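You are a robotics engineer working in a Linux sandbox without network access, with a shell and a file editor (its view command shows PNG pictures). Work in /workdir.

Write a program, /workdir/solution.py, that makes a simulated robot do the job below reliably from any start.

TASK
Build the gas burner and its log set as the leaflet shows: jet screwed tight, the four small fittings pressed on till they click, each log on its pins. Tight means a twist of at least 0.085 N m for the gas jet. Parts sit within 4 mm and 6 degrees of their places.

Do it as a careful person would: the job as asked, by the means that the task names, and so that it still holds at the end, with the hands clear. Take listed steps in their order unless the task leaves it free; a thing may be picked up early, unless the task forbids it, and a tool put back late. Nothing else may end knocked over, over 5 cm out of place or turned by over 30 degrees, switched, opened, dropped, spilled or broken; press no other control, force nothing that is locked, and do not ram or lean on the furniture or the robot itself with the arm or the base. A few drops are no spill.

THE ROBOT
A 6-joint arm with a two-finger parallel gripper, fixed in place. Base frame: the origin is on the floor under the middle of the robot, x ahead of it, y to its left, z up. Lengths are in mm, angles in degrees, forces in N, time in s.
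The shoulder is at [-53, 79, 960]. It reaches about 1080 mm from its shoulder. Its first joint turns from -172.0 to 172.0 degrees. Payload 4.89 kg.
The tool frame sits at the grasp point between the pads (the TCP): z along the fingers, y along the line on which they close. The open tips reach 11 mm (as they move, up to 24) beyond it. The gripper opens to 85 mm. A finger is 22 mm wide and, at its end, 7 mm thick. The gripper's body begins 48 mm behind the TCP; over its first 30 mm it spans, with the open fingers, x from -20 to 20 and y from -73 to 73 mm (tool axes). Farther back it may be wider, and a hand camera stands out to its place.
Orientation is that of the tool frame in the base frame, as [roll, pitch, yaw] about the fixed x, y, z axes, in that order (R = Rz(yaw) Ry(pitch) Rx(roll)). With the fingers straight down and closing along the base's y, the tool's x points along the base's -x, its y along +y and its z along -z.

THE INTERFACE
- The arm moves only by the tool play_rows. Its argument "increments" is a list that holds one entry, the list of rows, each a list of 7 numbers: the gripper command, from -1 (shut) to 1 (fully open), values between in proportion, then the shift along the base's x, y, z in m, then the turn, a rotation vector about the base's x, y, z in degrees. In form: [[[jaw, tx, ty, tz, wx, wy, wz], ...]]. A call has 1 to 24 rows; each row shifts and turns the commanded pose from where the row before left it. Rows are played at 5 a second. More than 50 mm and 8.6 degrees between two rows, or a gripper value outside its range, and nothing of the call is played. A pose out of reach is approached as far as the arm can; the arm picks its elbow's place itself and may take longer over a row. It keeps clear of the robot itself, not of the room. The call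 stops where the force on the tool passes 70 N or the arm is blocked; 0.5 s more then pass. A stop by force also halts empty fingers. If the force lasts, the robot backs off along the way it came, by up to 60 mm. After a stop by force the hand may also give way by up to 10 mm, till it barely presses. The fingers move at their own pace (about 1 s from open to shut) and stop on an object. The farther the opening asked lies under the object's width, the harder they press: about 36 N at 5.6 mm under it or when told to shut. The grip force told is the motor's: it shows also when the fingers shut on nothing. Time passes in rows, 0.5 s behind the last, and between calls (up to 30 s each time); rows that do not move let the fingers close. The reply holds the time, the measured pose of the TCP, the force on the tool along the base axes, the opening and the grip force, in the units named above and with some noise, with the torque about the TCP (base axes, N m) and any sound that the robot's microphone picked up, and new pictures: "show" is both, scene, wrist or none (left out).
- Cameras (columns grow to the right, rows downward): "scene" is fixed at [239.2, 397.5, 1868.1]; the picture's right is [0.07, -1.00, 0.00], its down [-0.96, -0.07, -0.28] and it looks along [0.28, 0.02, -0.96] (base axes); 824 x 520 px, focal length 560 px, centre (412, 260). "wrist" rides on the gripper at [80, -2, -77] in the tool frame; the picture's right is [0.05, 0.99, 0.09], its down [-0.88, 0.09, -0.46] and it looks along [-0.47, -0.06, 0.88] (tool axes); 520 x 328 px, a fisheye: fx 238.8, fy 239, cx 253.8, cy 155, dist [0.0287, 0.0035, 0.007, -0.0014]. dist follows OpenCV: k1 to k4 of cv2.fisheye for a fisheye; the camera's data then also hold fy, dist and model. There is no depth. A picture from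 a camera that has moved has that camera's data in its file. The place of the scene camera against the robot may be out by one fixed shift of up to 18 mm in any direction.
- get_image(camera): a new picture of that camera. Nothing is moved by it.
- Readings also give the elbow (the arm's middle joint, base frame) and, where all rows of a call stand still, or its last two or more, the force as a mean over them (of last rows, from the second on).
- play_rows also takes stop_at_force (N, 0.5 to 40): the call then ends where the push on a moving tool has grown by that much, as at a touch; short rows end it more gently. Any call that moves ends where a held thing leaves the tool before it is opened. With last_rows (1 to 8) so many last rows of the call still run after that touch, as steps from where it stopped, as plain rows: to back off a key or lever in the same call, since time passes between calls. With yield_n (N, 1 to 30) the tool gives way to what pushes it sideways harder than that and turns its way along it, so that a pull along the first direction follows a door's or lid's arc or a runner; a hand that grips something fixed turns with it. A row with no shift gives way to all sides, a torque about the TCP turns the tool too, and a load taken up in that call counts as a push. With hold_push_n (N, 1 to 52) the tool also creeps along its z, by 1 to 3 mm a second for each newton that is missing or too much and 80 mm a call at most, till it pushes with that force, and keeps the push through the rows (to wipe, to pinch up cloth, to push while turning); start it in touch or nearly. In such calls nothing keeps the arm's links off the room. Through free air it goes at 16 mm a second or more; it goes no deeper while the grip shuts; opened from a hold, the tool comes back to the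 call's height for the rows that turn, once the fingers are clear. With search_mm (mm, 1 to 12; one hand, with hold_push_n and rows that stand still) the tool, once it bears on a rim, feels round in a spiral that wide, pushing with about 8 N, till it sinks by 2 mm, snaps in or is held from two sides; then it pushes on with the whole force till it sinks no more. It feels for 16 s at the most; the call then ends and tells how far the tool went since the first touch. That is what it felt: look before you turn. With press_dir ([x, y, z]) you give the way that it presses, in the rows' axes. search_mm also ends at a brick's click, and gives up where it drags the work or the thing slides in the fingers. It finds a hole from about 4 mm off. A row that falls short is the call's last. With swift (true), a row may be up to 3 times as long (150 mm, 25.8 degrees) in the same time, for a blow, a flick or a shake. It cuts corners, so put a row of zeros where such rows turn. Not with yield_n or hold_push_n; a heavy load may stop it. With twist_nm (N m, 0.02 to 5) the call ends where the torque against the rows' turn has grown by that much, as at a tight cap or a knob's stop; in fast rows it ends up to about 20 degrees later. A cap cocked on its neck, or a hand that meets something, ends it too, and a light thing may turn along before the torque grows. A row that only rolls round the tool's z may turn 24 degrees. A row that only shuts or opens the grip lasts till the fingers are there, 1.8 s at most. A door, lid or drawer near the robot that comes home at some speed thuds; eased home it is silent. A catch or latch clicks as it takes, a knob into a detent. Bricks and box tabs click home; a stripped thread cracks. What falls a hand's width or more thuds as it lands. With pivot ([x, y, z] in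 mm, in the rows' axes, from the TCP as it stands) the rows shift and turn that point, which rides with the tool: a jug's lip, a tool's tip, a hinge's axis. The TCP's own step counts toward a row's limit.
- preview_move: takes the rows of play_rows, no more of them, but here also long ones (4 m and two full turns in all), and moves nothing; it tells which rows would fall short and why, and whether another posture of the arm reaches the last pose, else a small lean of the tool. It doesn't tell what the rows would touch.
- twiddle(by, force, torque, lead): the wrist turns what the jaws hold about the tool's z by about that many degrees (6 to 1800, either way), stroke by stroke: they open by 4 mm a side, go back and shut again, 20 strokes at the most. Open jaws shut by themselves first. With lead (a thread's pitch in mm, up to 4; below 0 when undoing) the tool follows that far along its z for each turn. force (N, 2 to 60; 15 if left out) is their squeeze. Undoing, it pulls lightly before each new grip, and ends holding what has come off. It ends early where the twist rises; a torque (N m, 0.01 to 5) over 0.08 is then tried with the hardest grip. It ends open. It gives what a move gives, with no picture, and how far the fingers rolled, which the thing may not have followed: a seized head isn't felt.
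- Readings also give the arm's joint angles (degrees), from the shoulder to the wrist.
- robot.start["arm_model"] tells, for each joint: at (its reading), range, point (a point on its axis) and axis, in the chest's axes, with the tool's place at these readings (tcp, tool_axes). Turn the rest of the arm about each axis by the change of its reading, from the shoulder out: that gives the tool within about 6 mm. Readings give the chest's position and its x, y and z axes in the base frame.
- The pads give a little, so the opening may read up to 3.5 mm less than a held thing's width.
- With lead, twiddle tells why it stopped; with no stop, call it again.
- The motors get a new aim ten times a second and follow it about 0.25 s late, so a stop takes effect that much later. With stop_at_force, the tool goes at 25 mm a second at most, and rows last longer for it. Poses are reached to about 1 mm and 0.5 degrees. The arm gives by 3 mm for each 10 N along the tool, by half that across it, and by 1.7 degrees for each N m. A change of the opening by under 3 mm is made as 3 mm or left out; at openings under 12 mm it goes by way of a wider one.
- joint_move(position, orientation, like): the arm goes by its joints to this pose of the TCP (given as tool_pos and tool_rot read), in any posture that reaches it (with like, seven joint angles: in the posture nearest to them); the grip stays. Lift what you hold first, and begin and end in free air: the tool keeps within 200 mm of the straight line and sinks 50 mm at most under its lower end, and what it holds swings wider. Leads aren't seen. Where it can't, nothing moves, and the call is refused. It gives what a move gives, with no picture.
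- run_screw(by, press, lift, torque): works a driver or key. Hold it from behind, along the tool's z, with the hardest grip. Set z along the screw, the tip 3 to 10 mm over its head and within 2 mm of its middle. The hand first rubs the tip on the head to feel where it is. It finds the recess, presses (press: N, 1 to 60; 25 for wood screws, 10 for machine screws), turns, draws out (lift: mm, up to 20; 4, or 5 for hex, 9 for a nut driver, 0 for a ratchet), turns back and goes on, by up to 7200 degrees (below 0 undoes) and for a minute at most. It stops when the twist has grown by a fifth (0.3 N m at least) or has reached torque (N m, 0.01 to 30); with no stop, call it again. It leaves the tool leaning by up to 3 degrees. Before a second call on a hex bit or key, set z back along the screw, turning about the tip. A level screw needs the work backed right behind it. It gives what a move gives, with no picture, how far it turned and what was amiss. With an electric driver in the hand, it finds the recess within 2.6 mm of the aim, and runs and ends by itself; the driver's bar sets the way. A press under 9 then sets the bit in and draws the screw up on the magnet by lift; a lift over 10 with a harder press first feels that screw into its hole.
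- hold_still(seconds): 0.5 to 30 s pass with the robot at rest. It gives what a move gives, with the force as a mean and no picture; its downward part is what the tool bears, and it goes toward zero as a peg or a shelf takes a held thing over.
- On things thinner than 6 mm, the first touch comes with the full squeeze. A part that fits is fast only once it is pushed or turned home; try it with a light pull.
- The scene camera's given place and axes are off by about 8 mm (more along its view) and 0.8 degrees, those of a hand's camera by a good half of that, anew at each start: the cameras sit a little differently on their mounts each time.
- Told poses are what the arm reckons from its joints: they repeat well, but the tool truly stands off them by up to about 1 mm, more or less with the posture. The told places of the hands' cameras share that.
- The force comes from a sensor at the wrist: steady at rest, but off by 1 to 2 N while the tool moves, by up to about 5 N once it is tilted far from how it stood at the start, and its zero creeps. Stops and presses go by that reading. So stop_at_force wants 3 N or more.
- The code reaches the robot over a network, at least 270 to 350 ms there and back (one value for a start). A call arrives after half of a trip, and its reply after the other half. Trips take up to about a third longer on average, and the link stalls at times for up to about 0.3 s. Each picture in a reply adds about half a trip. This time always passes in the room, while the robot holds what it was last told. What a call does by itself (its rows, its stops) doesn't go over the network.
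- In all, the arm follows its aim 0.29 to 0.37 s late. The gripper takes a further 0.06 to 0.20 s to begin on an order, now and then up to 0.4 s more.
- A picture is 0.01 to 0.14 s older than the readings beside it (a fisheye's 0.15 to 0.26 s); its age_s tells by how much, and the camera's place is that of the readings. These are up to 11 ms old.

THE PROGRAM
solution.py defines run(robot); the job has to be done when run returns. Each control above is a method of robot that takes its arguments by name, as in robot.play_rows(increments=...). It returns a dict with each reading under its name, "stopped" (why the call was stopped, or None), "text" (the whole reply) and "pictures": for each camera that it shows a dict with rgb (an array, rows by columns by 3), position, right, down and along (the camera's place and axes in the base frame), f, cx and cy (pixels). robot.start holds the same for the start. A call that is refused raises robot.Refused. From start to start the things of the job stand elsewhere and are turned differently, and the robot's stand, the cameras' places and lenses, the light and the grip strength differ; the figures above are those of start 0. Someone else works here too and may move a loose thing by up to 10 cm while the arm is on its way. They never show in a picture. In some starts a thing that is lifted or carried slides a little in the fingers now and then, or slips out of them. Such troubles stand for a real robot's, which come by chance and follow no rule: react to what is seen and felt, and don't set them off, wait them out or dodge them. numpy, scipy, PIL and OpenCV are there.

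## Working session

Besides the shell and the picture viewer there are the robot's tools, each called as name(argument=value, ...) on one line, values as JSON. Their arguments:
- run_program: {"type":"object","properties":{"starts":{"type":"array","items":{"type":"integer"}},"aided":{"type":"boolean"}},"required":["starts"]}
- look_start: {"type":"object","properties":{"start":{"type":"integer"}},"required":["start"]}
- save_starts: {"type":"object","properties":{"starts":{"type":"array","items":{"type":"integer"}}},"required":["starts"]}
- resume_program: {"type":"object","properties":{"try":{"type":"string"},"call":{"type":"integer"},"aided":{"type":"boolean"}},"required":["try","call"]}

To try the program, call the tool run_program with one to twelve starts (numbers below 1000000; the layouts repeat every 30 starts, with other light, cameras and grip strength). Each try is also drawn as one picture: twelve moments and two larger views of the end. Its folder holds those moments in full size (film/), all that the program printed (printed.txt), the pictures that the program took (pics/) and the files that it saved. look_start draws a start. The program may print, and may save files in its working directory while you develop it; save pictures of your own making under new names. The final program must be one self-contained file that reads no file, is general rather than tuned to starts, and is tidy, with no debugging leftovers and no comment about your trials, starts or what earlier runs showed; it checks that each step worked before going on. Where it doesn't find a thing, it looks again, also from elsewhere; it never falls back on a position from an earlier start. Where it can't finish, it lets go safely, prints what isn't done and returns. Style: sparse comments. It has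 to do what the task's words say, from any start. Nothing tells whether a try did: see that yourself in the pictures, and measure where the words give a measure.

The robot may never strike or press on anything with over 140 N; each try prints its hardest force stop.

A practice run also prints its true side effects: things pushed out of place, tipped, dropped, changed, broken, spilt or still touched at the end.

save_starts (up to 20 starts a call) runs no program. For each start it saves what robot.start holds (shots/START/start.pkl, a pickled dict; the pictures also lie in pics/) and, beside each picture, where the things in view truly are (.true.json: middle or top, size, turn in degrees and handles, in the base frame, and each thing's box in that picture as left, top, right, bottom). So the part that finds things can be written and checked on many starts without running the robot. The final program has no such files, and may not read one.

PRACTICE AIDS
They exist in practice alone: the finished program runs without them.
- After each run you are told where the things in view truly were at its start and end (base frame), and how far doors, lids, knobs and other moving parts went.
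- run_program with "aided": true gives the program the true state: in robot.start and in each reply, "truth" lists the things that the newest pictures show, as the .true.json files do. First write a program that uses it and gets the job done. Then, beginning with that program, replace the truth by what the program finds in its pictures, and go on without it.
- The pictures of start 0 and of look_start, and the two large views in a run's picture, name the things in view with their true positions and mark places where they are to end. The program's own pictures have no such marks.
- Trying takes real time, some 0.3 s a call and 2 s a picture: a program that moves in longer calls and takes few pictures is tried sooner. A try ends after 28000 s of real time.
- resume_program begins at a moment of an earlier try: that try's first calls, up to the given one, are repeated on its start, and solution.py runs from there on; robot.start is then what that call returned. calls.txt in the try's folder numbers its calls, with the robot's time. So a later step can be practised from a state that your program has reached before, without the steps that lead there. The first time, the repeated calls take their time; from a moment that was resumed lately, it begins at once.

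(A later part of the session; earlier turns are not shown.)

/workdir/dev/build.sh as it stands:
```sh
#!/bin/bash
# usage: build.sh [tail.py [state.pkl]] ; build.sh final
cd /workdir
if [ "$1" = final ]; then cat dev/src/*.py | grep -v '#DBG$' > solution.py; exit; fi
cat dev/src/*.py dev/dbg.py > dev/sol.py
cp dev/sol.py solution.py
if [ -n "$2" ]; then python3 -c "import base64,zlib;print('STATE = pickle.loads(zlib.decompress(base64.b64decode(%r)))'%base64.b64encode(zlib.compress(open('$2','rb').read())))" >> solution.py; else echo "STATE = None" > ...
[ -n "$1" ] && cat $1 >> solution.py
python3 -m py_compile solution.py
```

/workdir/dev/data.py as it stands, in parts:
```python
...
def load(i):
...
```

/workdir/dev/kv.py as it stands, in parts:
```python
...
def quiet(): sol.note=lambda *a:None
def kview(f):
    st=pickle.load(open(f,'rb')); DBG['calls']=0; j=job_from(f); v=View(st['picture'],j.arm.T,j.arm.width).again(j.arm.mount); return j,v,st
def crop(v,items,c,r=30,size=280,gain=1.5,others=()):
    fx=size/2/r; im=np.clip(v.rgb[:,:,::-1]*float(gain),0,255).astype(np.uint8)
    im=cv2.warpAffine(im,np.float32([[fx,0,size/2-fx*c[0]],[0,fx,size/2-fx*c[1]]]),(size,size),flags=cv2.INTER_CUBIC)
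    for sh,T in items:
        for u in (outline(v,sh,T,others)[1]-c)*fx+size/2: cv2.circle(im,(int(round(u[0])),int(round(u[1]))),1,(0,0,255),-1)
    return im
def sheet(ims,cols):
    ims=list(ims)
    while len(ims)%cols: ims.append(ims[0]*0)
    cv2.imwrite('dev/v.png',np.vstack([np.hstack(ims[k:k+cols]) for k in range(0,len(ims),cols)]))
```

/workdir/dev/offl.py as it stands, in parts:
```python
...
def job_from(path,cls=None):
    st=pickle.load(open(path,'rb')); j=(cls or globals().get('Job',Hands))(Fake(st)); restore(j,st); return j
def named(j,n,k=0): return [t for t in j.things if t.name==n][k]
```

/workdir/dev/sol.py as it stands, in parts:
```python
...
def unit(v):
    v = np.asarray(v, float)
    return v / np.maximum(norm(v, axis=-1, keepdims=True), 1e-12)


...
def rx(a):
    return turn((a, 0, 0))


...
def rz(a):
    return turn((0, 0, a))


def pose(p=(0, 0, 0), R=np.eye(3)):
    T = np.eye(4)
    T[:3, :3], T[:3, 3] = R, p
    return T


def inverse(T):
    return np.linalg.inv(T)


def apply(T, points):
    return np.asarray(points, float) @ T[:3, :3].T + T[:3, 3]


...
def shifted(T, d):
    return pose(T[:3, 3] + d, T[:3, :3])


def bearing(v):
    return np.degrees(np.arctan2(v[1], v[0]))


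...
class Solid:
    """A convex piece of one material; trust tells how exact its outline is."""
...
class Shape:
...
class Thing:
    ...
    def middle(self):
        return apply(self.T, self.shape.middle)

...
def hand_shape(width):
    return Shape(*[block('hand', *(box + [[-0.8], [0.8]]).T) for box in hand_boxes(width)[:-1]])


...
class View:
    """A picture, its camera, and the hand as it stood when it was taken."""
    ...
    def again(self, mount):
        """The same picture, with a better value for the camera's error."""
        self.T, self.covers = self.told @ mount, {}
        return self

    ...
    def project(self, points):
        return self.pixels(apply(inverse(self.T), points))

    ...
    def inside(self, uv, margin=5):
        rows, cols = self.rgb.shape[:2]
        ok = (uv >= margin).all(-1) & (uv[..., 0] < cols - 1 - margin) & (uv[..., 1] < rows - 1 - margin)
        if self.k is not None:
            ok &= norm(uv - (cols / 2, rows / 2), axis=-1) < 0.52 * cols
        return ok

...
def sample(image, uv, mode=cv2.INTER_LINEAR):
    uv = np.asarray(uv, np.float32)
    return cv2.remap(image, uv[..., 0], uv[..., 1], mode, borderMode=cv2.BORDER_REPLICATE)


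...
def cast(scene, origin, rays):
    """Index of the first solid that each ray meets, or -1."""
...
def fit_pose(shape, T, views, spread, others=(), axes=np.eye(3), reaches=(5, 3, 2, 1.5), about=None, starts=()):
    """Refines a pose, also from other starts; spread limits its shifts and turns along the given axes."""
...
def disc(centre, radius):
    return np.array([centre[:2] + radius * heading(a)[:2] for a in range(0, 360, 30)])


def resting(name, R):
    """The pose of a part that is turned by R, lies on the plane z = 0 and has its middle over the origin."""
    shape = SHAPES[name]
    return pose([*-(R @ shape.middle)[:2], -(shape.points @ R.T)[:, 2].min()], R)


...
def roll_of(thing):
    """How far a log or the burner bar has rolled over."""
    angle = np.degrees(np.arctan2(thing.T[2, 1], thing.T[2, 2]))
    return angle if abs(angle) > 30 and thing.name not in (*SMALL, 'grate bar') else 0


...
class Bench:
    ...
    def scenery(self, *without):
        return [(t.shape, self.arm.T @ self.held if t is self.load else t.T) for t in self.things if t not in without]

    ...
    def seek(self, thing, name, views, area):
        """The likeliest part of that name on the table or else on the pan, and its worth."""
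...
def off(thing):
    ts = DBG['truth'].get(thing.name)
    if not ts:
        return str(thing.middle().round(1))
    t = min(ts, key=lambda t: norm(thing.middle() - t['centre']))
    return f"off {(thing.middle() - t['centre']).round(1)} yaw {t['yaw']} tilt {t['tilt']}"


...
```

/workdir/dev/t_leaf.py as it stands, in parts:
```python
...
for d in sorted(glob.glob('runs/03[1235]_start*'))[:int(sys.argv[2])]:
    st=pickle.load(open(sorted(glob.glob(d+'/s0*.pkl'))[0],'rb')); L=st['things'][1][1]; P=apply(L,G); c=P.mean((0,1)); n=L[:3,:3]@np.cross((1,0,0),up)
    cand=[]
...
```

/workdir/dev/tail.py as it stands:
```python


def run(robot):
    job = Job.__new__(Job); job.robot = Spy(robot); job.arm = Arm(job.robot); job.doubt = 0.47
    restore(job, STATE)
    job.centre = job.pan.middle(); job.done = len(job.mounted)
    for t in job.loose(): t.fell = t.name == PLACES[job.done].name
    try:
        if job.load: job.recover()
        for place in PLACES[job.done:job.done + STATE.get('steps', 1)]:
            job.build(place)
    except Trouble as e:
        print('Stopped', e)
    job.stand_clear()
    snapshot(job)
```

View /workdir/runs/043_start147/film.png

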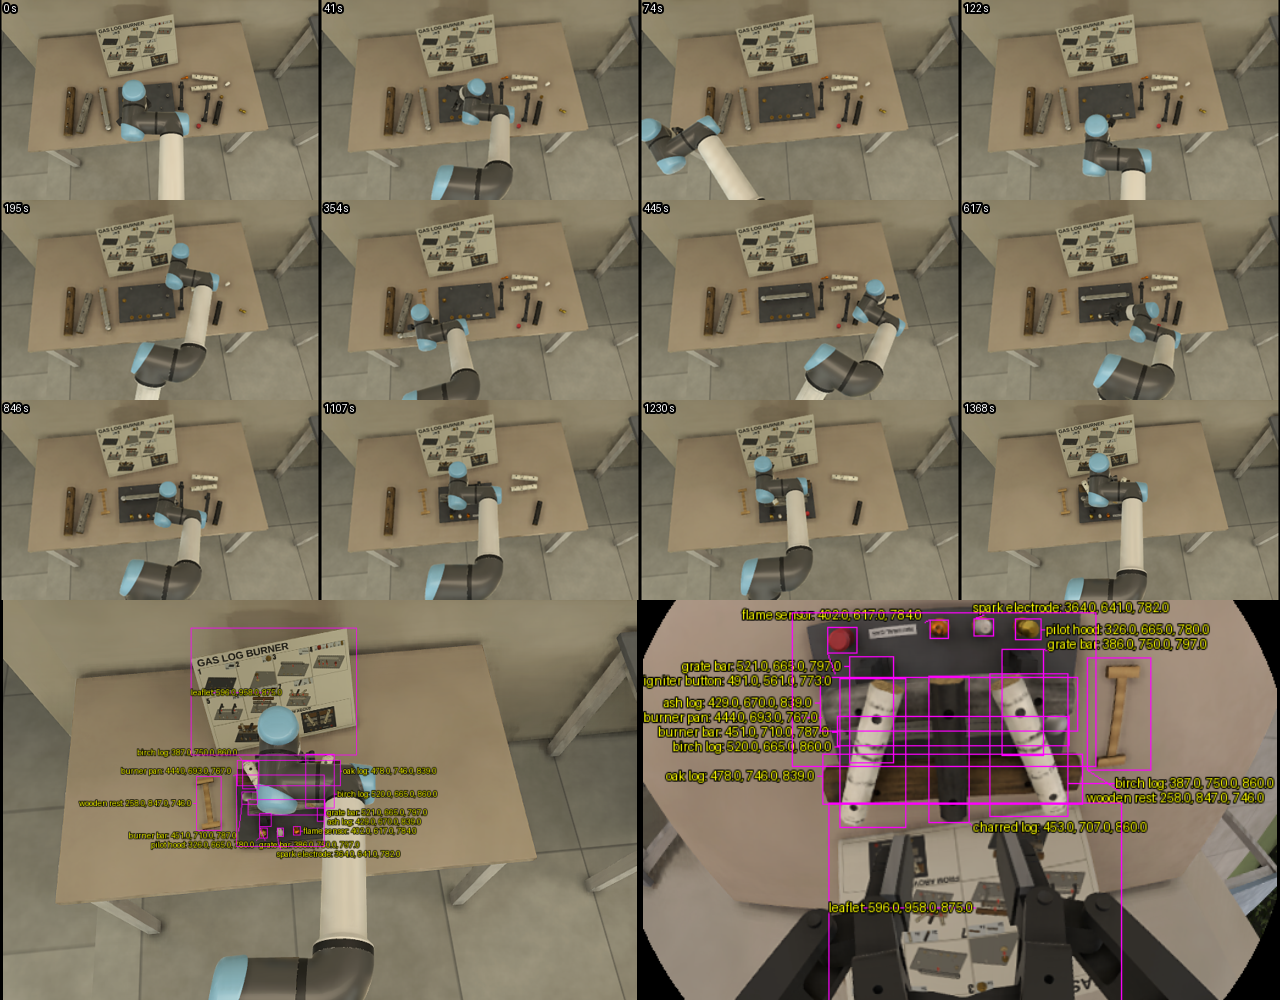

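```bash
cd /workdir && ls; ls dev; ls runs/042_start62 | head -80; cat dev/offl.py dev/kv.py dev/sum2.py dev/ed.py
```

```text
__pycache__
dev
pics
runs
shots
solution.py
start0
a.out
b.out
bak
build.sh
cache
crop.py
data.py
dbg.py
dv.py
e1.py
e2.py
e3.py
e4.py
ecommon.py
ed.py
ex1.py
ex2.py
ex3.py
ex4.py
fit.py
geo.py
kv.py
lib0.py
m0.png
m1.png
m2.png
m3.png
m34.png
m4.png
m_bar.py
m_big.py
m_pan.py
m_pan2.py
m_small.py
meas2.pkl
mj.py
mont.py
offl.py
pan0.pkl
reach.py
slips.py
sol.py
src
sum.sh
sum2.py
t.out
t.png
t.py
t1.py
t2.py
t_bar.py
t_btn.py
t_chk.py
t_chk2.py
t_find.py
t_leaf.py
t_meas.py
t_meas2.py
t_pan.py
t_plan.py
t_reg.py
t_wrong.py
tail.py
tr.py
v.png
v1.png
view.py
calls.txt
d0030_spot.jpg
d0033_last.jpg
d0050_spot.jpg
d0052_spot.jpg
d0055_last.jpg
d0057_spot.jpg
d0060_last.jpg
d0062_spot.jpg
d0065_last.jpg
d0067_spot.jpg
d0070_last.jpg
d0072_spot.jpg
d0075_last.jpg
d0077_spot.jpg
d0080_last.jpg
d0084_spot.jpg
d0087_last.jpg
d0089_spot.jpg
d0092_last.jpg
d0094_spot.jpg
d0097_last.jpg
d0099_spot.jpg
d0102_last.jpg
d0104_spot.jpg
d0107_last.jpg
d0109_spot.jpg
d0112_last.jpg
d0116_spot.jpg
d0119_last.jpg
d0121_spot.jpg
d0124_last.jpg
d0126_spot.jpg
d0129_last.jpg
d0131_spot.jpg
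d0134_last.jpg
d0136_spot.jpg
d0139_last.jpg
d0141_spot.jpg
d0144_last.jpg
d0148_spot.jpg
d0151_last.jpg
d0161_spot.jpg
d0163_spot.jpg
d0166_last.jpg
d0179_spot.jpg
d0182_last.jpg
d0200_spot.jpg
d0203_last.jpg
d0225_spot.jpg
d0228_last.jpg
d0247_spot.jpg
d0250_last.jpg
d0265_spot.jpg
d0269_last.jpg
d0288_spot.jpg
d0292_last.jpg
d0294_spot.jpg
d0297_last.jpg
d0299_spot.jpg
d0302_last.jpg
d0304_spot.jpg
d0307_last.jpg
d0309_spot.jpg
d0312_last.jpg
d0314_spot.jpg
d0317_last.jpg
d0326_spot.jpg
d0330_last.jpg
film
film.png
k0030_spot8.pkl
k0050_spot8.pkl
k0052_spot8.pkl
k0057_spot8.pkl
k0062_spot8.pkl
k0067_spot8.pkl
k0072_spot8.pkl
k0077_spot8.pkl
k0084_spot8.pkl
import sys; sys.path.insert(0,'dev')
from sol import *
import json,glob
class Fake:
    Refused=Exception
    def __init__(s,st):
        T=st['tool']; cam=T@st['camera']
        s.start=dict(tool_pos=T[:3,3],tool_rot=Rotation.from_matrix(T[:3,:3]).as_euler('xyz',degrees=True),ft_force=[0,0,0],ft_torque=[0,0,0],width=st['width'],stopped=None,
          pictures=dict(wrist=dict(rgb=np.zeros((8,8,3),np.uint8),position=cam[:3,3],right=cam[:3,0],down=cam[:3,1],along=cam[:3,2],f=239,cx=0,cy=0),scene=dict(st['scene'],rgb=np.zeros((8,8,3),np.uint8))))
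def job_from(path,cls=None):
    st=pickle.load(open(path,'rb')); j=(cls or globals().get('Job',Hands))(Fake(st)); restore(j,st); return j
def named(j,n,k=0): return [t for t in j.things if t.name==n][k]
from offl import *
import sol
def quiet(): sol.note=lambda *a:None
def kview(f):
    st=pickle.load(open(f,'rb')); DBG['calls']=0; j=job_from(f); v=View(st['picture'],j.arm.T,j.arm.width).again(j.arm.mount); return j,v,st
def crop(v,items,c,r=30,size=280,gain=1.5,others=()):
    fx=size/2/r; im=np.clip(v.rgb[:,:,::-1]*float(gain),0,255).astype(np.uint8)
    im=cv2.warpAffine(im,np.float32([[fx,0,size/2-fx*c[0]],[0,fx,size/2-fx*c[1]]]),(size,size),flags=cv2.INTER_CUBIC)
    for sh,T in items:
        for u in (outline(v,sh,T,others)[1]-c)*fx+size/2: cv2.circle(im,(int(round(u[0])),int(round(u[1]))),1,(0,0,255),-1)
    return im
def sheet(ims,cols):
    ims=list(ims)
    while len(ims)%cols: ims.append(ims[0]*0)
    cv2.imwrite('dev/v.png',np.vstack([np.hstack(ims[k:k+cols]) for k in range(0,len(ims),cols)]))
import sys,glob,re
for d in sorted(glob.glob(f'runs/{sys.argv[1]}_*')):
    o='== '+d[5:]
    for l in open(d+'/notes.txt'):
        m=re.match(r'\[(\d+) \S+ \S+\] +(.*)',l)
        if not m: continue
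        c,t=m.groups()
        if t.startswith('TROUBLE dropped') or t.startswith('TROUBLE setup'): o+=f'\n {c} {t[8:60]}:'
        elif t.startswith('TROUBLE RIGHTED'): o+=f' OK(t{t.split()[-1]})'
        elif t.startswith('TROUBLE'): o+=f' [{c} {t[8:45]}]'
        elif t.startswith('spot'): o+=f" s{c}:{t.split()[3]}/t{t.split()[-1]}"
        elif t.startswith('fetch'): o+=' F'
    print(o)
def sub(f,a,b):
    import glob
    f=glob.glob(f'/workdir/dev/src/{f}*')[0] if not f.startswith('dev') else f
    s=open(f).read(); assert s.count(a)==1,(f,a,s.count(a)); open(f,'w').write(s.replace(a,b))
def method(f,name,new):
    """replace a def (method or function) by new text"""
    import glob,re
    f=glob.glob(f'/workdir/dev/src/{f}*')[0]
    L=open(f).read().split('\n')
    ix=[i for i,l in enumerate(L) if re.match(r'\s*def %s\('%name,l)]; assert len(ix)==1,(name,ix)
    i=ix[0]; ind=len(L[i])-len(L[i].lstrip()); j=i+1
    while j<len(L) and (not L[j].strip() or len(L[j])-len(L[j].lstrip())>ind): j+=1
    while not L[j-1].strip(): j-=1
    open(f,'w').write('\n'.join(L[:i]+(new.strip('\n').split('\n') if new.strip() else [])+L[j+(0 if new.strip() else 1):]))
```

```bash
cd /workdir && ls runs | awk -F_ '{print $1}' | uniq -c | tail -15; ls runs/033_start* -d; ls runs/038_start104/pics | head -20; cat runs/038_start104/pics/$(ls runs/038_start104/pics | grep json | head -3 | tail -1); ls runs/038_start104/s0*; du -sh runs; df -h . | tail -1
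```

```text
      4 029
      3 030
      8 031
      2 032
     10 033
      1 034
     10 035
     12 036
      1 037
     12 038
      1 039
      1 040
      1 041
      4 042
      3 043
runs/033_start0
runs/033_start12
runs/033_start13
runs/033_start14
runs/033_start15
runs/033_start16
runs/033_start17
runs/033_start18
runs/033_start19
runs/033_start2
000_scene.json
000_scene.png
000_wrist.json
000_wrist.png
002_wrist.json
002_wrist.png
005_wrist.json
005_wrist.png
007_wrist.json
007_wrist.png
010_wrist.json
010_wrist.png
012_wrist.json
012_wrist.png
015_wrist.json
015_wrist.png
017_wrist.json
017_wrist.png
021_wrist.json
021_wrist.png
{"position": [673.8, -138.2, 1117.4], "right": [-0.9927, 0.1202, -0.001], "down": [0.1059, 0.878, 0.4667], "along": [0.057, 0.4633, -0.8844], "f": 240.9, "cx": 270.2, "cy": 168.3, "fy": 241.1, "dist": [0.0125, 0.0006, 0.0053, -0.0004], "model": "fisheye", "age_s": 0.222}runs/038_start104/s0027.pkl
runs/038_start104/s0041.pkl
runs/038_start104/s0065.pkl
runs/038_start104/s0086.pkl
runs/038_start104/s0098.pkl
runs/038_start104/s0114.pkl
runs/038_start104/s0165.pkl
runs/038_start104/s0180.pkl
runs/038_start104/s0203.pkl
runs/038_start104/s0219.pkl
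runs/038_start104/s0243.pkl
runs/038_start104/s0260.pkl
runs/038_start104/s0280.pkl
runs/038_start104/s0295.pkl
runs/038_start104/s0303.pkl
runs/038_start104/s0317.pkl
runs/038_start104/s0325.pkl
runs/038_start104/s0722.pkl
4.8G	runs
/dev/vda        252G  6.3G   75G   8% /
```

```bash
cd /workdir && cat > dev/t_lf2.py <<'E'
from kv import *
quiet()
ims=[]; seen=set()
for d in sorted(glob.glob('runs/03[2-8]_start*')):
    n=int(d.split('start')[1])
    ss=sorted(glob.glob(d+'/s0*.pkl'))
    if n%30 in seen or not ss or int(ss[0][-8:-4])>60: continue
    seen.add(n%30)
    j=job_from(ss[0]); L=named(j,'leaflet')
    u,v=np.meshgrid(np.linspace(-210,210,420),np.linspace(1,0,297))
    P=apply(L.T,np.dstack([u,135*v,265*v]))
    best=(0,None)
    for f in glob.glob(d+'/pics/*_wrist.json'):
        p=json.load(open(f)); p['rgb']=np.zeros((328,520,3),np.uint8)[:2,:2]
        V=View(p).again(j.arm.mount); V.rgb=np.zeros((328,520,3),np.uint8)
        uv=V.project(P[::37,::52])
        if V.inside(uv).mean()<0.97: continue
        tool=V.told@inverse(j.arm.camera)
        hid=(cast([(hand_shape(40),tool)],V.T[:3,3],unit(P[::37,::52].reshape(-1,3)-V.T[:3,3]))>=0).mean()
        a=cv2.contourArea(cv2.convexHull(np.float32(uv.reshape(-1,2))))*(1-hid)**6
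        if a>best[0]: best=(a,f,V)
    a,f,V=best
    im=cv2.imread(f[:-4]+'png'); o=sample(im,V.project(P),cv2.INTER_CUBIC)
    o=np.clip(o*230./np.percentile(o,90),0,255).astype(np.uint8)
    o=cv2.resize(o,(300,212),interpolation=cv2.INTER_AREA)
    cv2.putText(o,str(n),(2,205),0,0.6,(0,0,255),2); ims.append(o)
sheet(ims,6)
E
cd /workdir && PYTHONPATH=dev python3 dev/t_lf2.py
```

```text
Traceback (most recent call last):
  File "/workdir/dev/t_lf2.py", line 1, in <module>
    from kv import *
  File "/workdir/dev/kv.py", line 1, in <module>
    from offl import *
  File "/workdir/dev/offl.py", line 2, in <module>
    from sol import *
  File "/workdir/dev/sol.py", line 10, in <module>
    import cv2
ModuleNotFoundError: No module named 'cv2'
```

View /workdir/dev/v.png

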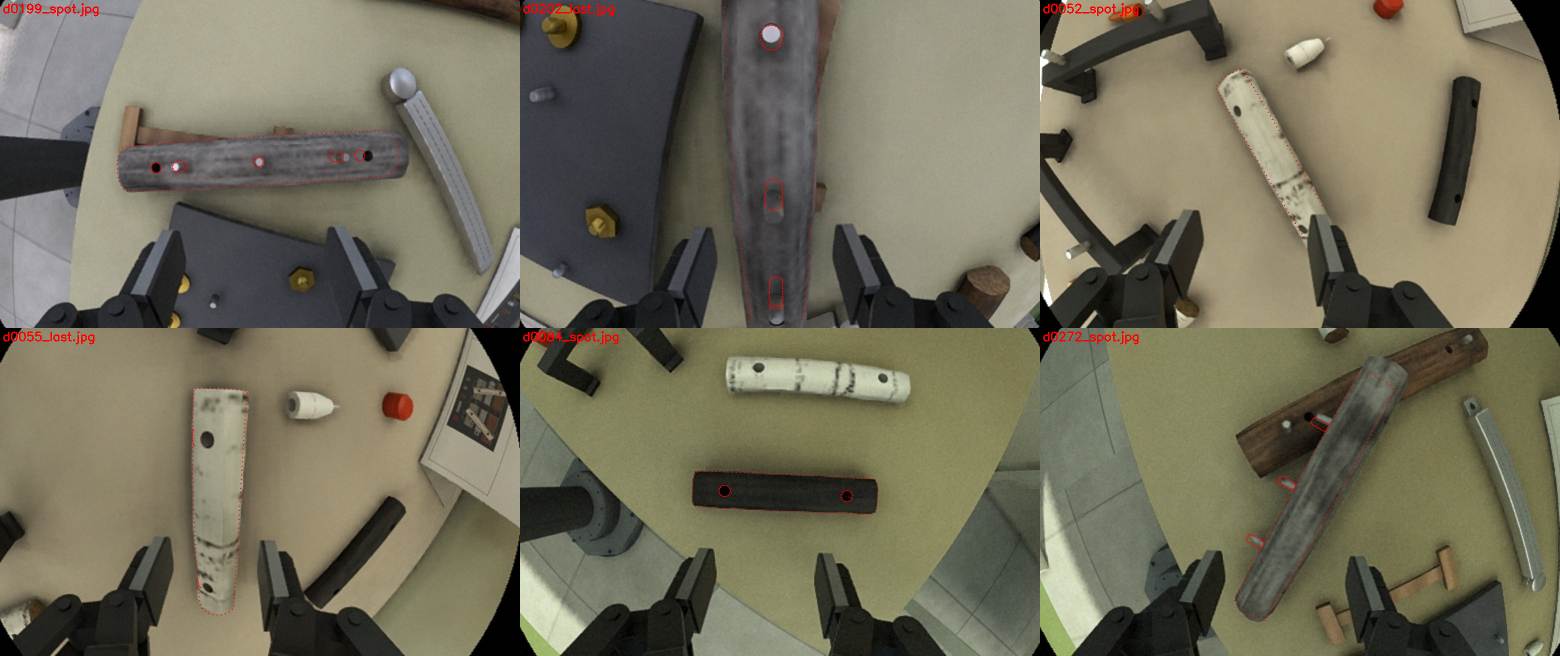

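```bash
cd /workdir && python3 dev/t_lf2.py
```

```text
Traceback (most recent call last):
  File "/workdir/dev/t_lf2.py", line 22, in <module>
    a,f,V=best
    ^^^^^
ValueError: not enough values to unpack (expected 3, got 2)
```

View /workdir/dev/v.png

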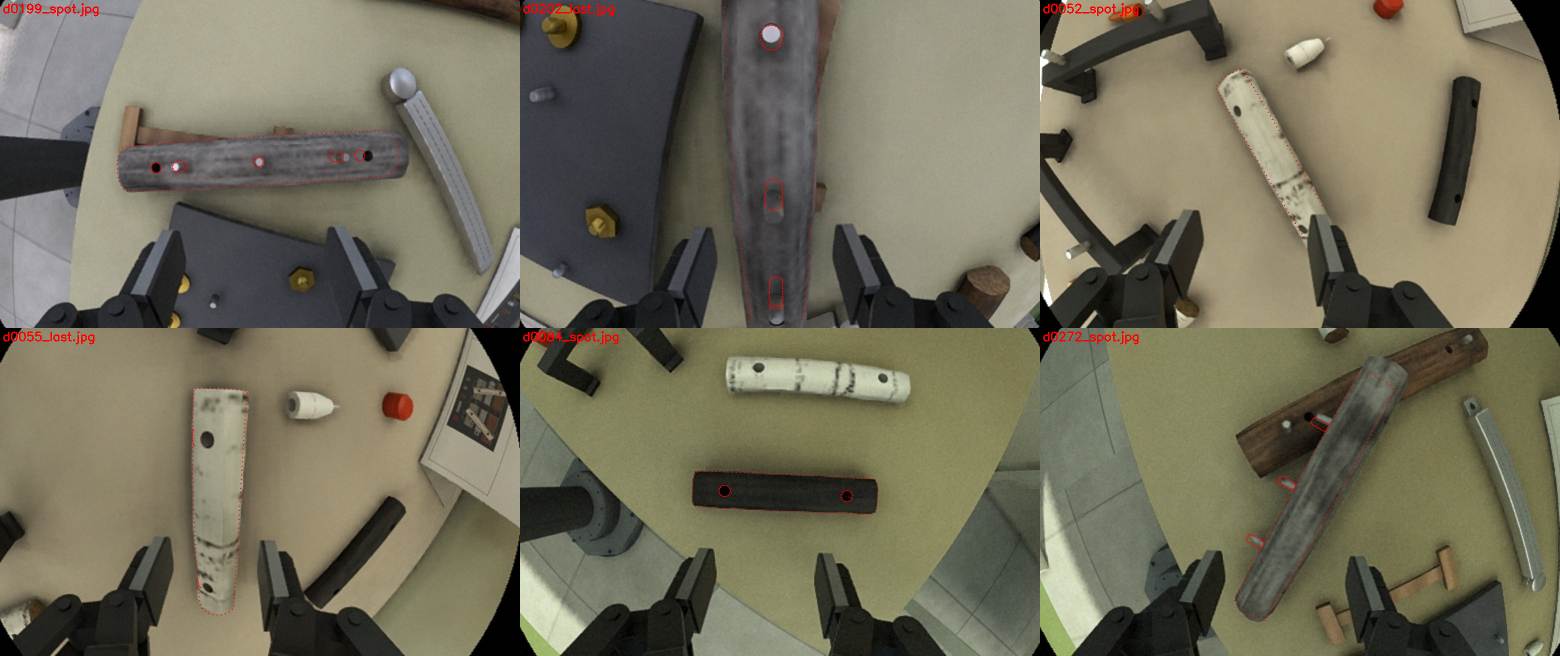

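```bash
cd /workdir && sed -i 's/if V.inside(uv).mean()<0.97: continue/if V.inside(uv).mean()<0.5: continue/; s/\*(1-hid)\*\*6/*(1-hid)**6*V.inside(uv).mean()**8/' dev/t_lf2.py && python3 dev/t_lf2.py && echo done
```

```text
done
```

View /workdir/dev/v.png

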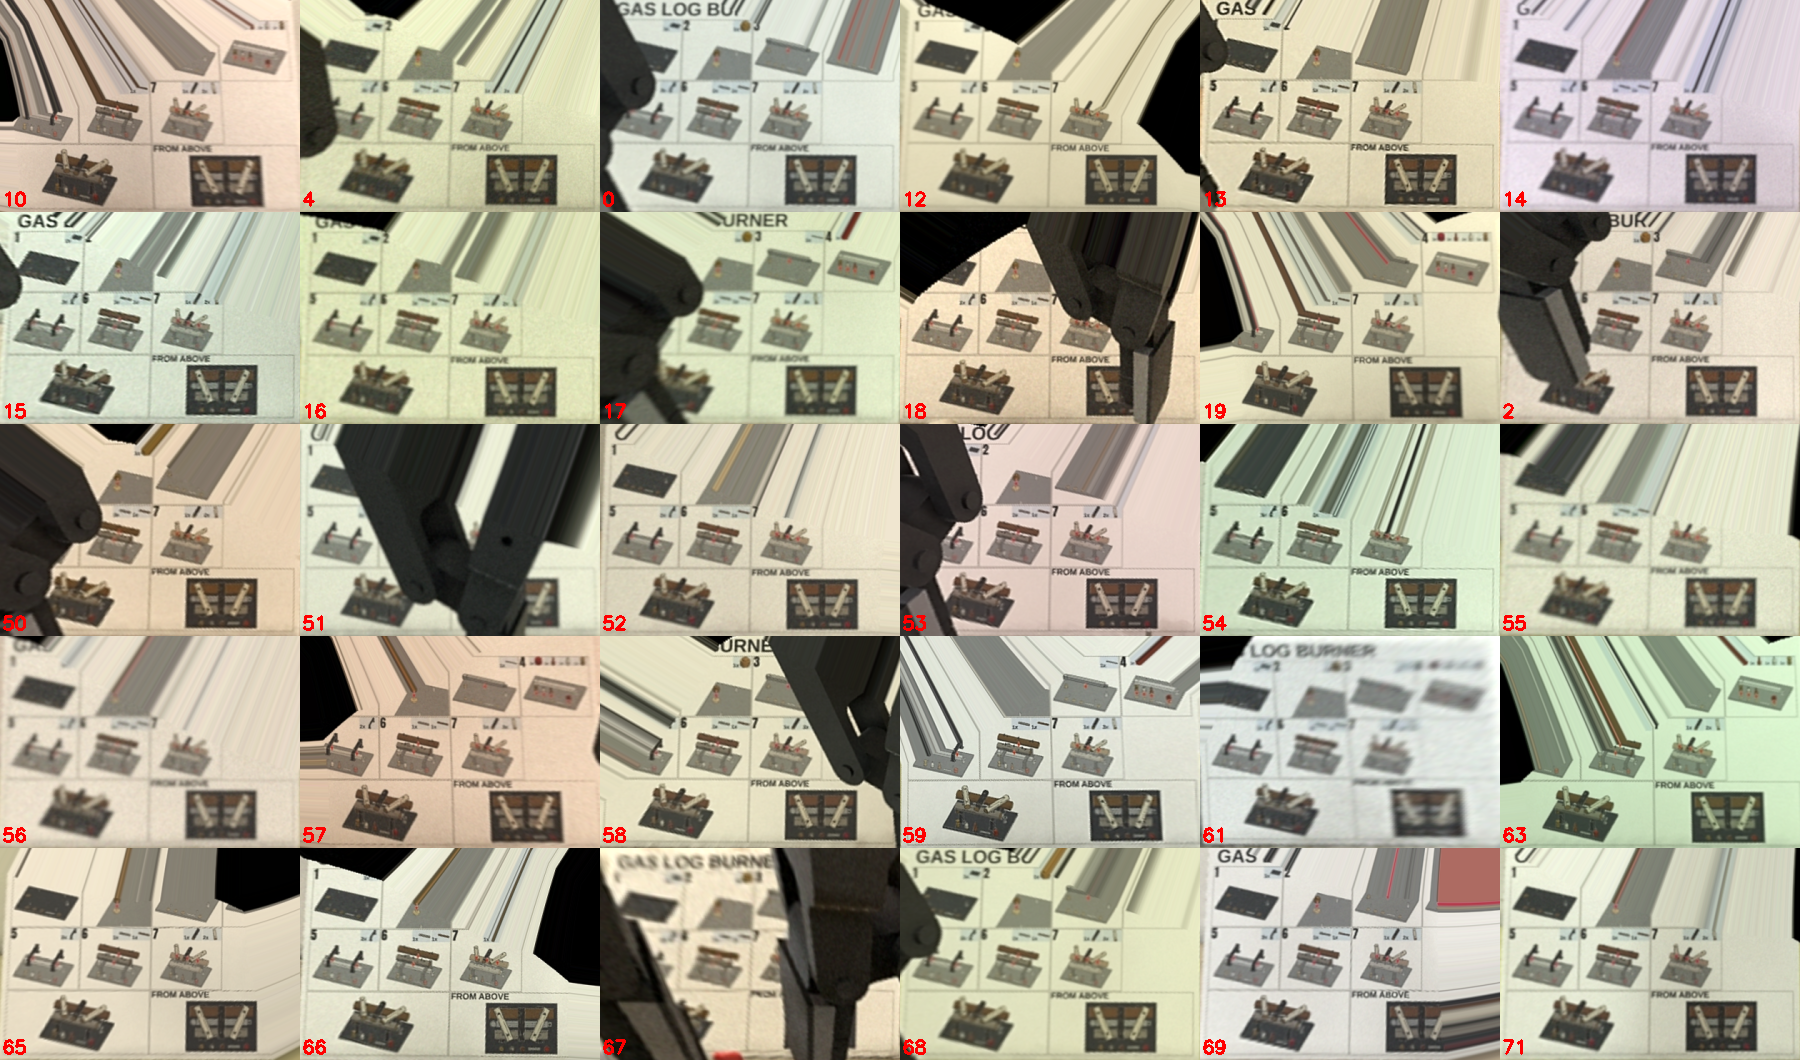

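```bash
cd /workdir && sed -e 's/np.linspace(-210,210,420),np.linspace(1,0,297)/np.linspace(45,165,420),np.linspace(0.17,0.0,297)/; s/(300,212)/(260,110)/; s/(2,205)/(2,15)/; s/o\*230./o*420./' dev/t_lf2.py > dev/t_lf3.py && python3 dev/t_lf3.py && echo done
```

```text
done
```

View /workdir/dev/v.png

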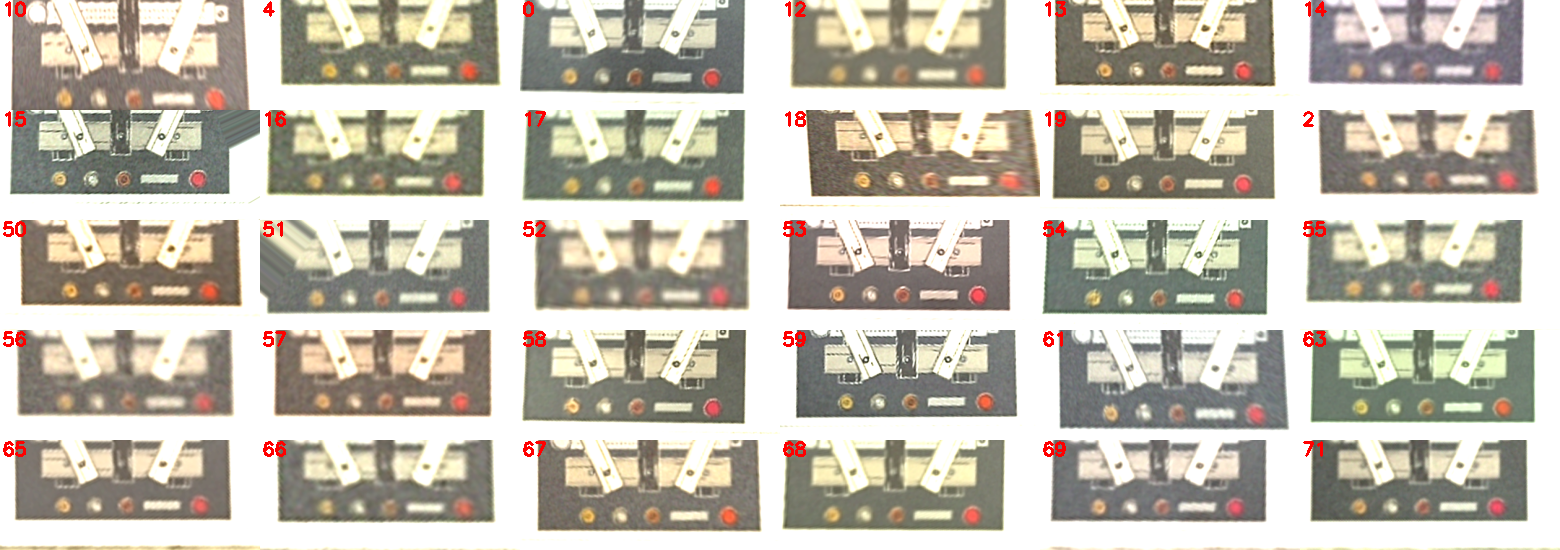

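```bash
cd /workdir && python3 dev/sum2.py 042 | cut -c1-260; ls runs/042_start62/pics | grep png | sed -n 14,24p; sed -n 48,56p runs/042_start62/calls.txt | cut -c1-150
```

```text
== 042_start106 s31:1.12/t0
 42 dropped birch log: s45:1.11/t0 OK(t0) s62:1.32/t0
 76 dropped charred log: s78:1.24/t0 s80:1.31/t0 OK(t0) s95:0.89/t0
 103 setup IndexError('list index out of range'): s123:1.03/t0
 132 setup IndexError('list index out of range'): s148:0.84/t0
 161 dropped ash log: s163:0/tNone s170:1.06/t123 s173:0.73/t123 F s190:0.85/t51 F s206:0.87/t0 OK(t0) s223:1.24/t0
 233 setup IndexError('list index out of range'): s251:0.92/t0
 258 setup IndexError('list index out of range'):
== 042_start107 s31:1.15/t0
 46 dropped birch log: s50:1.22/t0 OK(t0) s67:1.38/t0
 79 dropped charred log: s82:1.02/t76 s84:1.22/t76 OK(t180) s105:0.95/t0
 117 dropped oak log: s120:0.85/t128 s122:0.67/t128 F s138:0.80/t128 s140:0.82/t128 F s157:0.62/t90 F s178:0.87/t0 OK(t0) s199:1.06/t0
 212 dropped burner bar: s220:0.88/t1 OK(t1) s239:0.73/t0
 251 dropped ash log: s254:0/tNone s261:0.42/t112 s263:0.35/t112 s270:0.51/t112 s272:0.37/t112 F s277:0.37/t112 F s297:0.88/t90 F s314:0.94/t90 F s333:0.74/t51 F s350:0.67/t0 OK(t0) s373:1.17/t0
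 379 setup IndexError('list index out of range'): s398:1.28/t1
 411 dropped burner bar: s419:0.94/t1 OK(t1)
== 042_start62 s30:0.67/t0
 47 dropped birch log: s50:0.64/t129 s52:0.67/t129 F s57:0.66/t129 F s62:0.62/t129 F s67:0.66/t129 F s72:0.66/t129 F s77:0.60/t129 F [80 the birch log could not be taken] s84:0.69/t129 F s89:0.68/t129 F s94:0.65/t129 F s99:0.65/t129 F s104:0.61/t129 F s109:0.6
 159 dropped charred log: s161:1.13/t90 s163:1.28/t90 F s179:1.29/t0 OK(t0) s200:0.87/t0
 206 setup IndexError('list index out of range'): s225:0.94/t7
 239 dropped burner bar: s247:0.84/t1 OK(t1) s265:0.56/t0
 273 setup Trouble('the part slipped out of the fingers'): s288:0.55/t129 F s294:0.64/t129 F s299:0.65/t129 F s304:0.64/t129 F s309:0.75/t129 F s314:0.62/t129 F
 317 setup Trouble('the birch log could not be taken'): s326:1.19/t1
 334 setup IndexError('list index out of range'):
== 042_start90 s30:1.06/t0
 43 dropped birch log: s46:1.20/t0 OK(t0) s64:1.37/t0
 76 dropped charred log: s79:0.18/t180 s86:1.41/t180 s88:1.34/t180 OK(t180) s105:0.95/t0
 114 setup IndexError('list index out of range'): s133:0.92/t0
 148 dropped burner bar: s155:0.96/t1 OK(t1) s175:0.73/t0
 186 dropped ash log: s190:0/tNone s197:0.49/t3 s199:0.45/t3 s204:0.55/t3 s209:0.45/t3 s214:0.48/t3 s220:0.52/t3 s225:0.44/t3 [228 the ash log could not be taken] s232:0.53/t3 s237:0.53/t3 s242:0.44/t3 s247:0.58/t3 s253:0.46/t3 s258:0.61/t3 [261 the ash log co
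 324 dropped birch log: s326:1.05/t0 OK(t0) s347:1.13/t1
 358 dropped burner bar: s366:1.16/t1 OK(t1)
031_wrist.png
034_wrist.png
039_wrist.png
043_wrist.png
065_wrist.png
067_wrist.png
071_wrist.png
074_wrist.png
078_wrist.png
080_wrist.png
084_wrist.png
48 129.0 s play_rows
49 130.5 s play_rows
50 130.8 s get_image
51 136.0 s play_rows
52 136.3 s get_image
53 141.2 s play_rows
54 144.8 s play_rows
55 145.1 s get_image
56 149.9 s play_rows
```

```bash
cd /workdir && dev/build.sh && dev/build.sh final && cat >> dev/kv.py <<'E'
def views_at(d,calls,j):
    log={c:(n,r) for c,n,k,r in pickle.load(open(d+'/log.pkl','rb'))}
    order=[c for c in sorted(log) if log[c][0]=='get_image']
    fs=sorted(glob.glob(d+'/pics/*_wrist.json'),key=lambda f:int(f.split('/')[-1].split('_')[0]))[1:]
    out=[]
    for c in calls:
        f=fs[order.index(c)]; p=json.load(open(f)); p['rgb']=cv2.imread(f[:-4]+'png')[:,:,::-1]
        r=log[max(k for k in log if k<c and 'tool_pos' in log[k][1])][1]
        T=pose(r['tool_pos'],Rotation.from_euler('xyz',r['tool_rot'],degrees=True).as_matrix())
        out.append(View(p,T,r['width']).again(j.arm.mount))
    return out
E
cat > dev/t.py <<'E'
from kv import *
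quiet()
d='runs/042_start62'
j,v,st=kview(d+'/k0057_spot8.pkl'); t=j.things[8]; print(t.name,roll_of(t),off(t))
vs=views_at(d,[50,52,55,57],j); ims=[]
for a in (0,52,-52,90,128,-128):
    T=shifted(pose(R=rz(bearing(t.T[:3,0])))@resting(t.name,rx(a)),[*t.middle()[:2],j.table.height])
    T,ag=fit_pose(t.shape,T,vs,(6,6,3,4,1.5,10),j.scenery(t),rz(bearing(T[:3,0])),(7,5,3,2,1.5))
    u=Thing(t.name,T); print(a,round(ag,2),np.degrees(np.arctan2(T[2,1],T[2,2])).round(),off(u))
    if a in(52,-52,128,-128): ims+=[crop(v,[(t.shape,T)],v.project(apply(T,(45,0,12))),r=45,gain=1) for v in vs]
sheet(ims,4)
E
python3 dev/t.py
```

```text
birch log 89.99979828054592 off [-2.1 -0.3  1.2] yaw -97.0 tilt 129
0 0.38 3.0 off [-7.4  0.2 -4.5] yaw -97.0 tilt 129
52 0.91 44.0 off [-0.8 -0.5 -0.4] yaw -97.0 tilt 129
-52 0.34 -52.0 off [ 0.  -0.5  0.3] yaw -97.0 tilt 129
90 0.51 89.0 off [-1.1 -0.4  1.2] yaw -97.0 tilt 129
128 0.32 126.0 off [-1.9 -0.3 -0.9] yaw -97.0 tilt 129
-128 0.98 -129.0 off [-0.1 -0.6  0.6] yaw -97.0 tilt 129
```

View /workdir/dev/v.png

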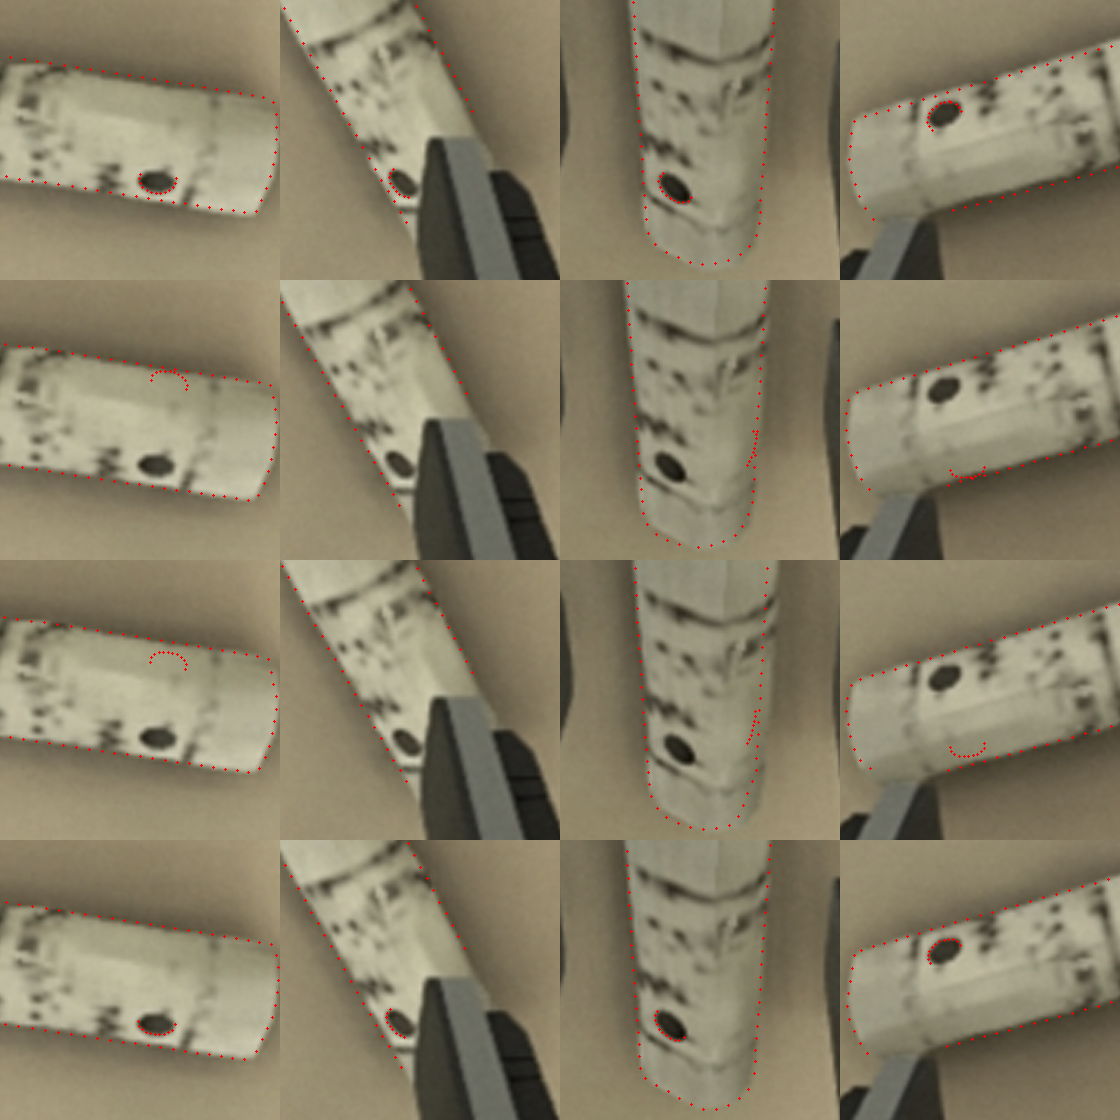

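```bash
cd /workdir && grep -h "last look\|spot" runs/042_start90/notes.txt | cut -c1-110 | sed -n 1,12p;  grep -h "last look\|spot" runs/042_start107/notes.txt | cut -c1-110 | sed -n 1,12p; grep -h "last look\|spot" runs/042_start62/notes.txt | cut -c1-110 | sed -n '/^\[1[4-8]/p'
```

```text
[30 91s cpu22] spot birch log 1.06 off [0.  0.3 0.5] yaw -46.0 tilt 0
[33 99s cpu22] last look 1.00 [ 0.39 -0.07 -0.  ] off [0.4 0.3 0.5] yaw -46.0 tilt 0
[46 134s cpu22] spot birch log 1.20 off [ 0.1 -0.1  0.5] yaw -135.0 tilt 0
[49 143s cpu23] last look 0.99 [ 0.11 -0.2  -0.  ] off [ 0.3 -0.3  0.5] yaw -135.0 tilt 0
[64 173s cpu24] spot charred log 1.37 off [-0.5  0.1  0.5] yaw 140.0 tilt 0
[67 181s cpu24] last look 1.00 [ 0.46 -0.25 -0.  ] off [-0.1 -0.2  0.5] yaw 140.0 tilt 0
[79 215s cpu26] spot charred log 0.18 off [ 4.  -8.2  3.6] yaw 60.0 tilt 180
[86 233s cpu28] spot charred log 1.41 off [ 2.1 -0.3  2.8] yaw 60.0 tilt 180
[88 240s cpu29] spot charred log 1.34 off [0.4 0.1 0.5] yaw 60.0 tilt 180
[92 255s cpu29] last look 1.00 [ 0.14 -0.34 -0.  ] off [ 0.5 -0.2  0.5] yaw 60.0 tilt 180
[105 282s cpu30] spot oak log 0.95 off [-0.8 -0.4  0. ] yaw 57.0 tilt 0
[108 291s cpu30] last look 0.85 [0.2  0.36 0.  ] off [-0.6 -0.1  0. ] yaw 57.0 tilt 0
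[31 92s cpu22] spot birch log 1.15 off [-0.5 -0.8  0.1] yaw -19.0 tilt 0
[35 106s cpu22] last look 1.00 [-0.17 -0.01 -0.  ] off [-0.7 -0.8  0.1] yaw -19.0 tilt 0
[50 148s cpu23] spot birch log 1.22 off [-0.3 -0.4  0.1] yaw 119.0 tilt 0
[54 161s cpu23] last look 0.99 [-0.32  0.23 -0.  ] off [-0.6 -0.2  0.1] yaw 119.0 tilt 0
[67 190s cpu24] spot charred log 1.38 off [-0.5 -0.2  0.1] yaw 134.0 tilt 0
[70 197s cpu24] last look 1.00 [ 0.44 -0.08 -0.  ] off [-0.1 -0.3  0.1] yaw 134.0 tilt 0
[82 226s cpu25] spot charred log 1.02 off [ -36.4   79.8 -103.9] yaw 180.0 tilt 76
[84 230s cpu26] spot charred log 1.22 off [ -36.1   80.  -103.9] yaw 180.0 tilt 76
[87 238s cpu26] last look 0.98 [-0.11  0.15 -0.  ] off [ -36.2   80.1 -103.9] yaw 180.0 tilt 76
[105 280s cpu27] spot oak log 0.95 off [ 0.2 -0.4  0.6] yaw -146.0 tilt 0
[108 288s cpu27] last look 0.81 [-0.18  0.38 -0.  ] off [ 0.  -0.1  0.6] yaw -146.0 tilt 0
[120 317s cpu30] spot oak log 0.85 off [-0.8  0.6 -0.1] yaw -126.0 tilt 128
[141 379s cpu78] spot birch log 0.68 off [-1.5 -0.7  1.2] yaw -97.0 tilt 129
[144 388s cpu80] last look 0.34 [-0.55  0.53  0.  ] off [-2.  -0.2  1.2] yaw -97.0 tilt 129
[148 396s cpu80] spot charred log 1.25 off [-0.3  0.2 -0. ] yaw -139.0 tilt 0
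[151 403s cpu80] last look 0.99 [-0.06 -0.09 -0.  ] off [-0.4  0.1 -0. ] yaw -139.0 tilt 0
[161 430s cpu82] spot charred log 1.13 off [-1.1  0.1  0.3] yaw -60.0 tilt 90
[163 436s cpu83] spot charred log 1.28 off [-0.6  0.1  0.3] yaw -60.0 tilt 90
[166 445s cpu85] last look 0.82 [ 0.33  0.16 -0.  ] off [-0.3  0.2  0.3] yaw -60.0 tilt 90
[179 474s cpu86] spot charred log 1.29 off [-0.2 -0.5 -0. ] yaw -150.0 tilt 0
[182 482s cpu86] last look 1.00 [-0.35 -0.13  0.  ] off [-0.6 -0.7 -0. ] yaw -150.0 tilt 0
```

```bash
cd /workdir && cat > dev/t.py <<'E'
from kv import *
quiet()
for d,k,calls in (('90',88,[88,92]),('90',88,[79,88,92]),('107',84,[82,84,87]),('62',57,[50,52,55,57]),('62',163,[161,163,166]),('90',64,[64,67]),('90',46,[46,49]),('90',30,[30,33]),('107',50,[50,54]),('107',67,[67,70]),('62',179,[179,182]),('62',148,[148,151]),('106',80,[78,80])):
    d='runs/042_start'+d
    f=glob.glob(d+f'/k{k:04d}_spot*')[0]; j,v,st=kview(f); t=j.things[int(f.split('spot')[1][:-4])]
    vs=views_at(d,calls,j); t.fell=True
    t.T=j.seek(t,t.name,[v],disc(t.middle(),40))[0].T
    sh=Shape(*[Solid(s.tone,s.points,1) for s in t.shape.solids])
    o=''
    for a in (0,180,50,-50,90,-90,129,-129):
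        T=shifted(pose(R=rz(bearing(t.T[:3,0])))@resting(t.name,rx(a)),[*t.middle()[:2],j.table.height])
        T,ag=fit_pose(t.shape,T,vs,(6,6,3,4,1.5,10),j.scenery(t),rz(bearing(T[:3,0])),(7,5,3,2,1.5))
        T,ag2=fit_pose(sh,T,vs,(6,6,3,4,1.5,10),j.scenery(t),rz(bearing(T[:3,0])),(2,1.5))
        o+=f' {a}:{ag:.2f}/{ag2:.2f}'
    print(d[-3:],t.name[:4],off(t).split()[-1],o)
E
python3 dev/t.py
```

```text
t90 char 180  0:0.99/0.83 180:0.97/0.72 50:0.51/0.66 -50:0.54/0.66 90:0.61/0.49 -90:0.58/0.50 129:0.35/0.64 -129:0.30/0.66
t90 char 180  0:0.99/0.71 180:0.97/0.74 50:0.51/0.57 -50:0.56/0.60 90:0.62/0.51 -90:0.57/0.49 129:0.32/0.61 -129:0.31/0.57
107 char 76  0:0.99/0.88 180:0.99/0.78 50:0.56/0.65 -50:0.48/0.75 90:0.61/0.53 -90:0.67/0.55 129:0.31/0.68 -129:0.33/0.63
t62 birc 129  0:0.40/0.22 180:0.30/0.20 50:0.91/0.63 -50:0.33/0.56 90:0.53/0.61 -90:0.51/0.49 129:0.32/0.63 -129:0.98/0.75
t62 char 90  0:0.16/0.43 180:0.14/0.39 50:0.43/0.49 -50:0.52/0.58 90:0.88/0.93 -90:0.79/0.80 129:0.45/0.48 -129:0.41/0.57
t90 char 0  0:1.00/0.90 180:0.99/0.73 50:0.52/0.73 -50:0.45/0.76 90:0.65/0.47 -90:0.69/0.52 129:0.30/0.66 -129:0.31/0.62
t90 birc 0  0:0.99/0.88 180:0.98/0.78 50:0.30/0.66 -50:0.30/0.68 90:0.48/0.44 -90:0.52/0.46 129:0.30/0.66 -129:0.30/0.58
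t90 birc 0  0:1.00/0.93 180:0.99/0.84 50:0.31/0.73 -50:0.32/0.76 90:0.38/0.65 -90:0.51/0.43 129:0.31/0.68 -129:0.32/0.68
107 birc 0  0:0.99/0.87 180:0.98/0.76 50:0.31/0.70 -50:0.31/0.68 90:0.55/0.48 -90:0.65/0.57 129:0.30/0.69 -129:0.31/0.68
107 char 0  0:1.00/0.95 180:1.00/0.78 50:0.61/0.79 -50:0.59/0.83 90:0.54/0.51 -90:0.58/0.60 129:0.32/0.71 -129:0.32/0.75
t62 char 0  0:1.00/0.90 180:0.99/0.78 50:0.49/0.82 -50:0.41/0.74 90:0.67/0.49 -90:0.79/0.61 129:0.28/0.60 -129:0.32/0.69
t62 char 0  0:0.99/0.88 180:0.98/0.71 50:0.52/0.78 -50:0.41/0.69 90:0.57/0.58 -90:0.73/0.67 129:0.26/0.62 -129:0.44/0.63
106 char 0  0:1.00/0.96 180:1.00/0.90 50:0.41/0.83 -50:0.52/0.76 90:0.72/0.52 -90:0.66/0.53 129:0.29/0.66 -129:0.29/0.71
```

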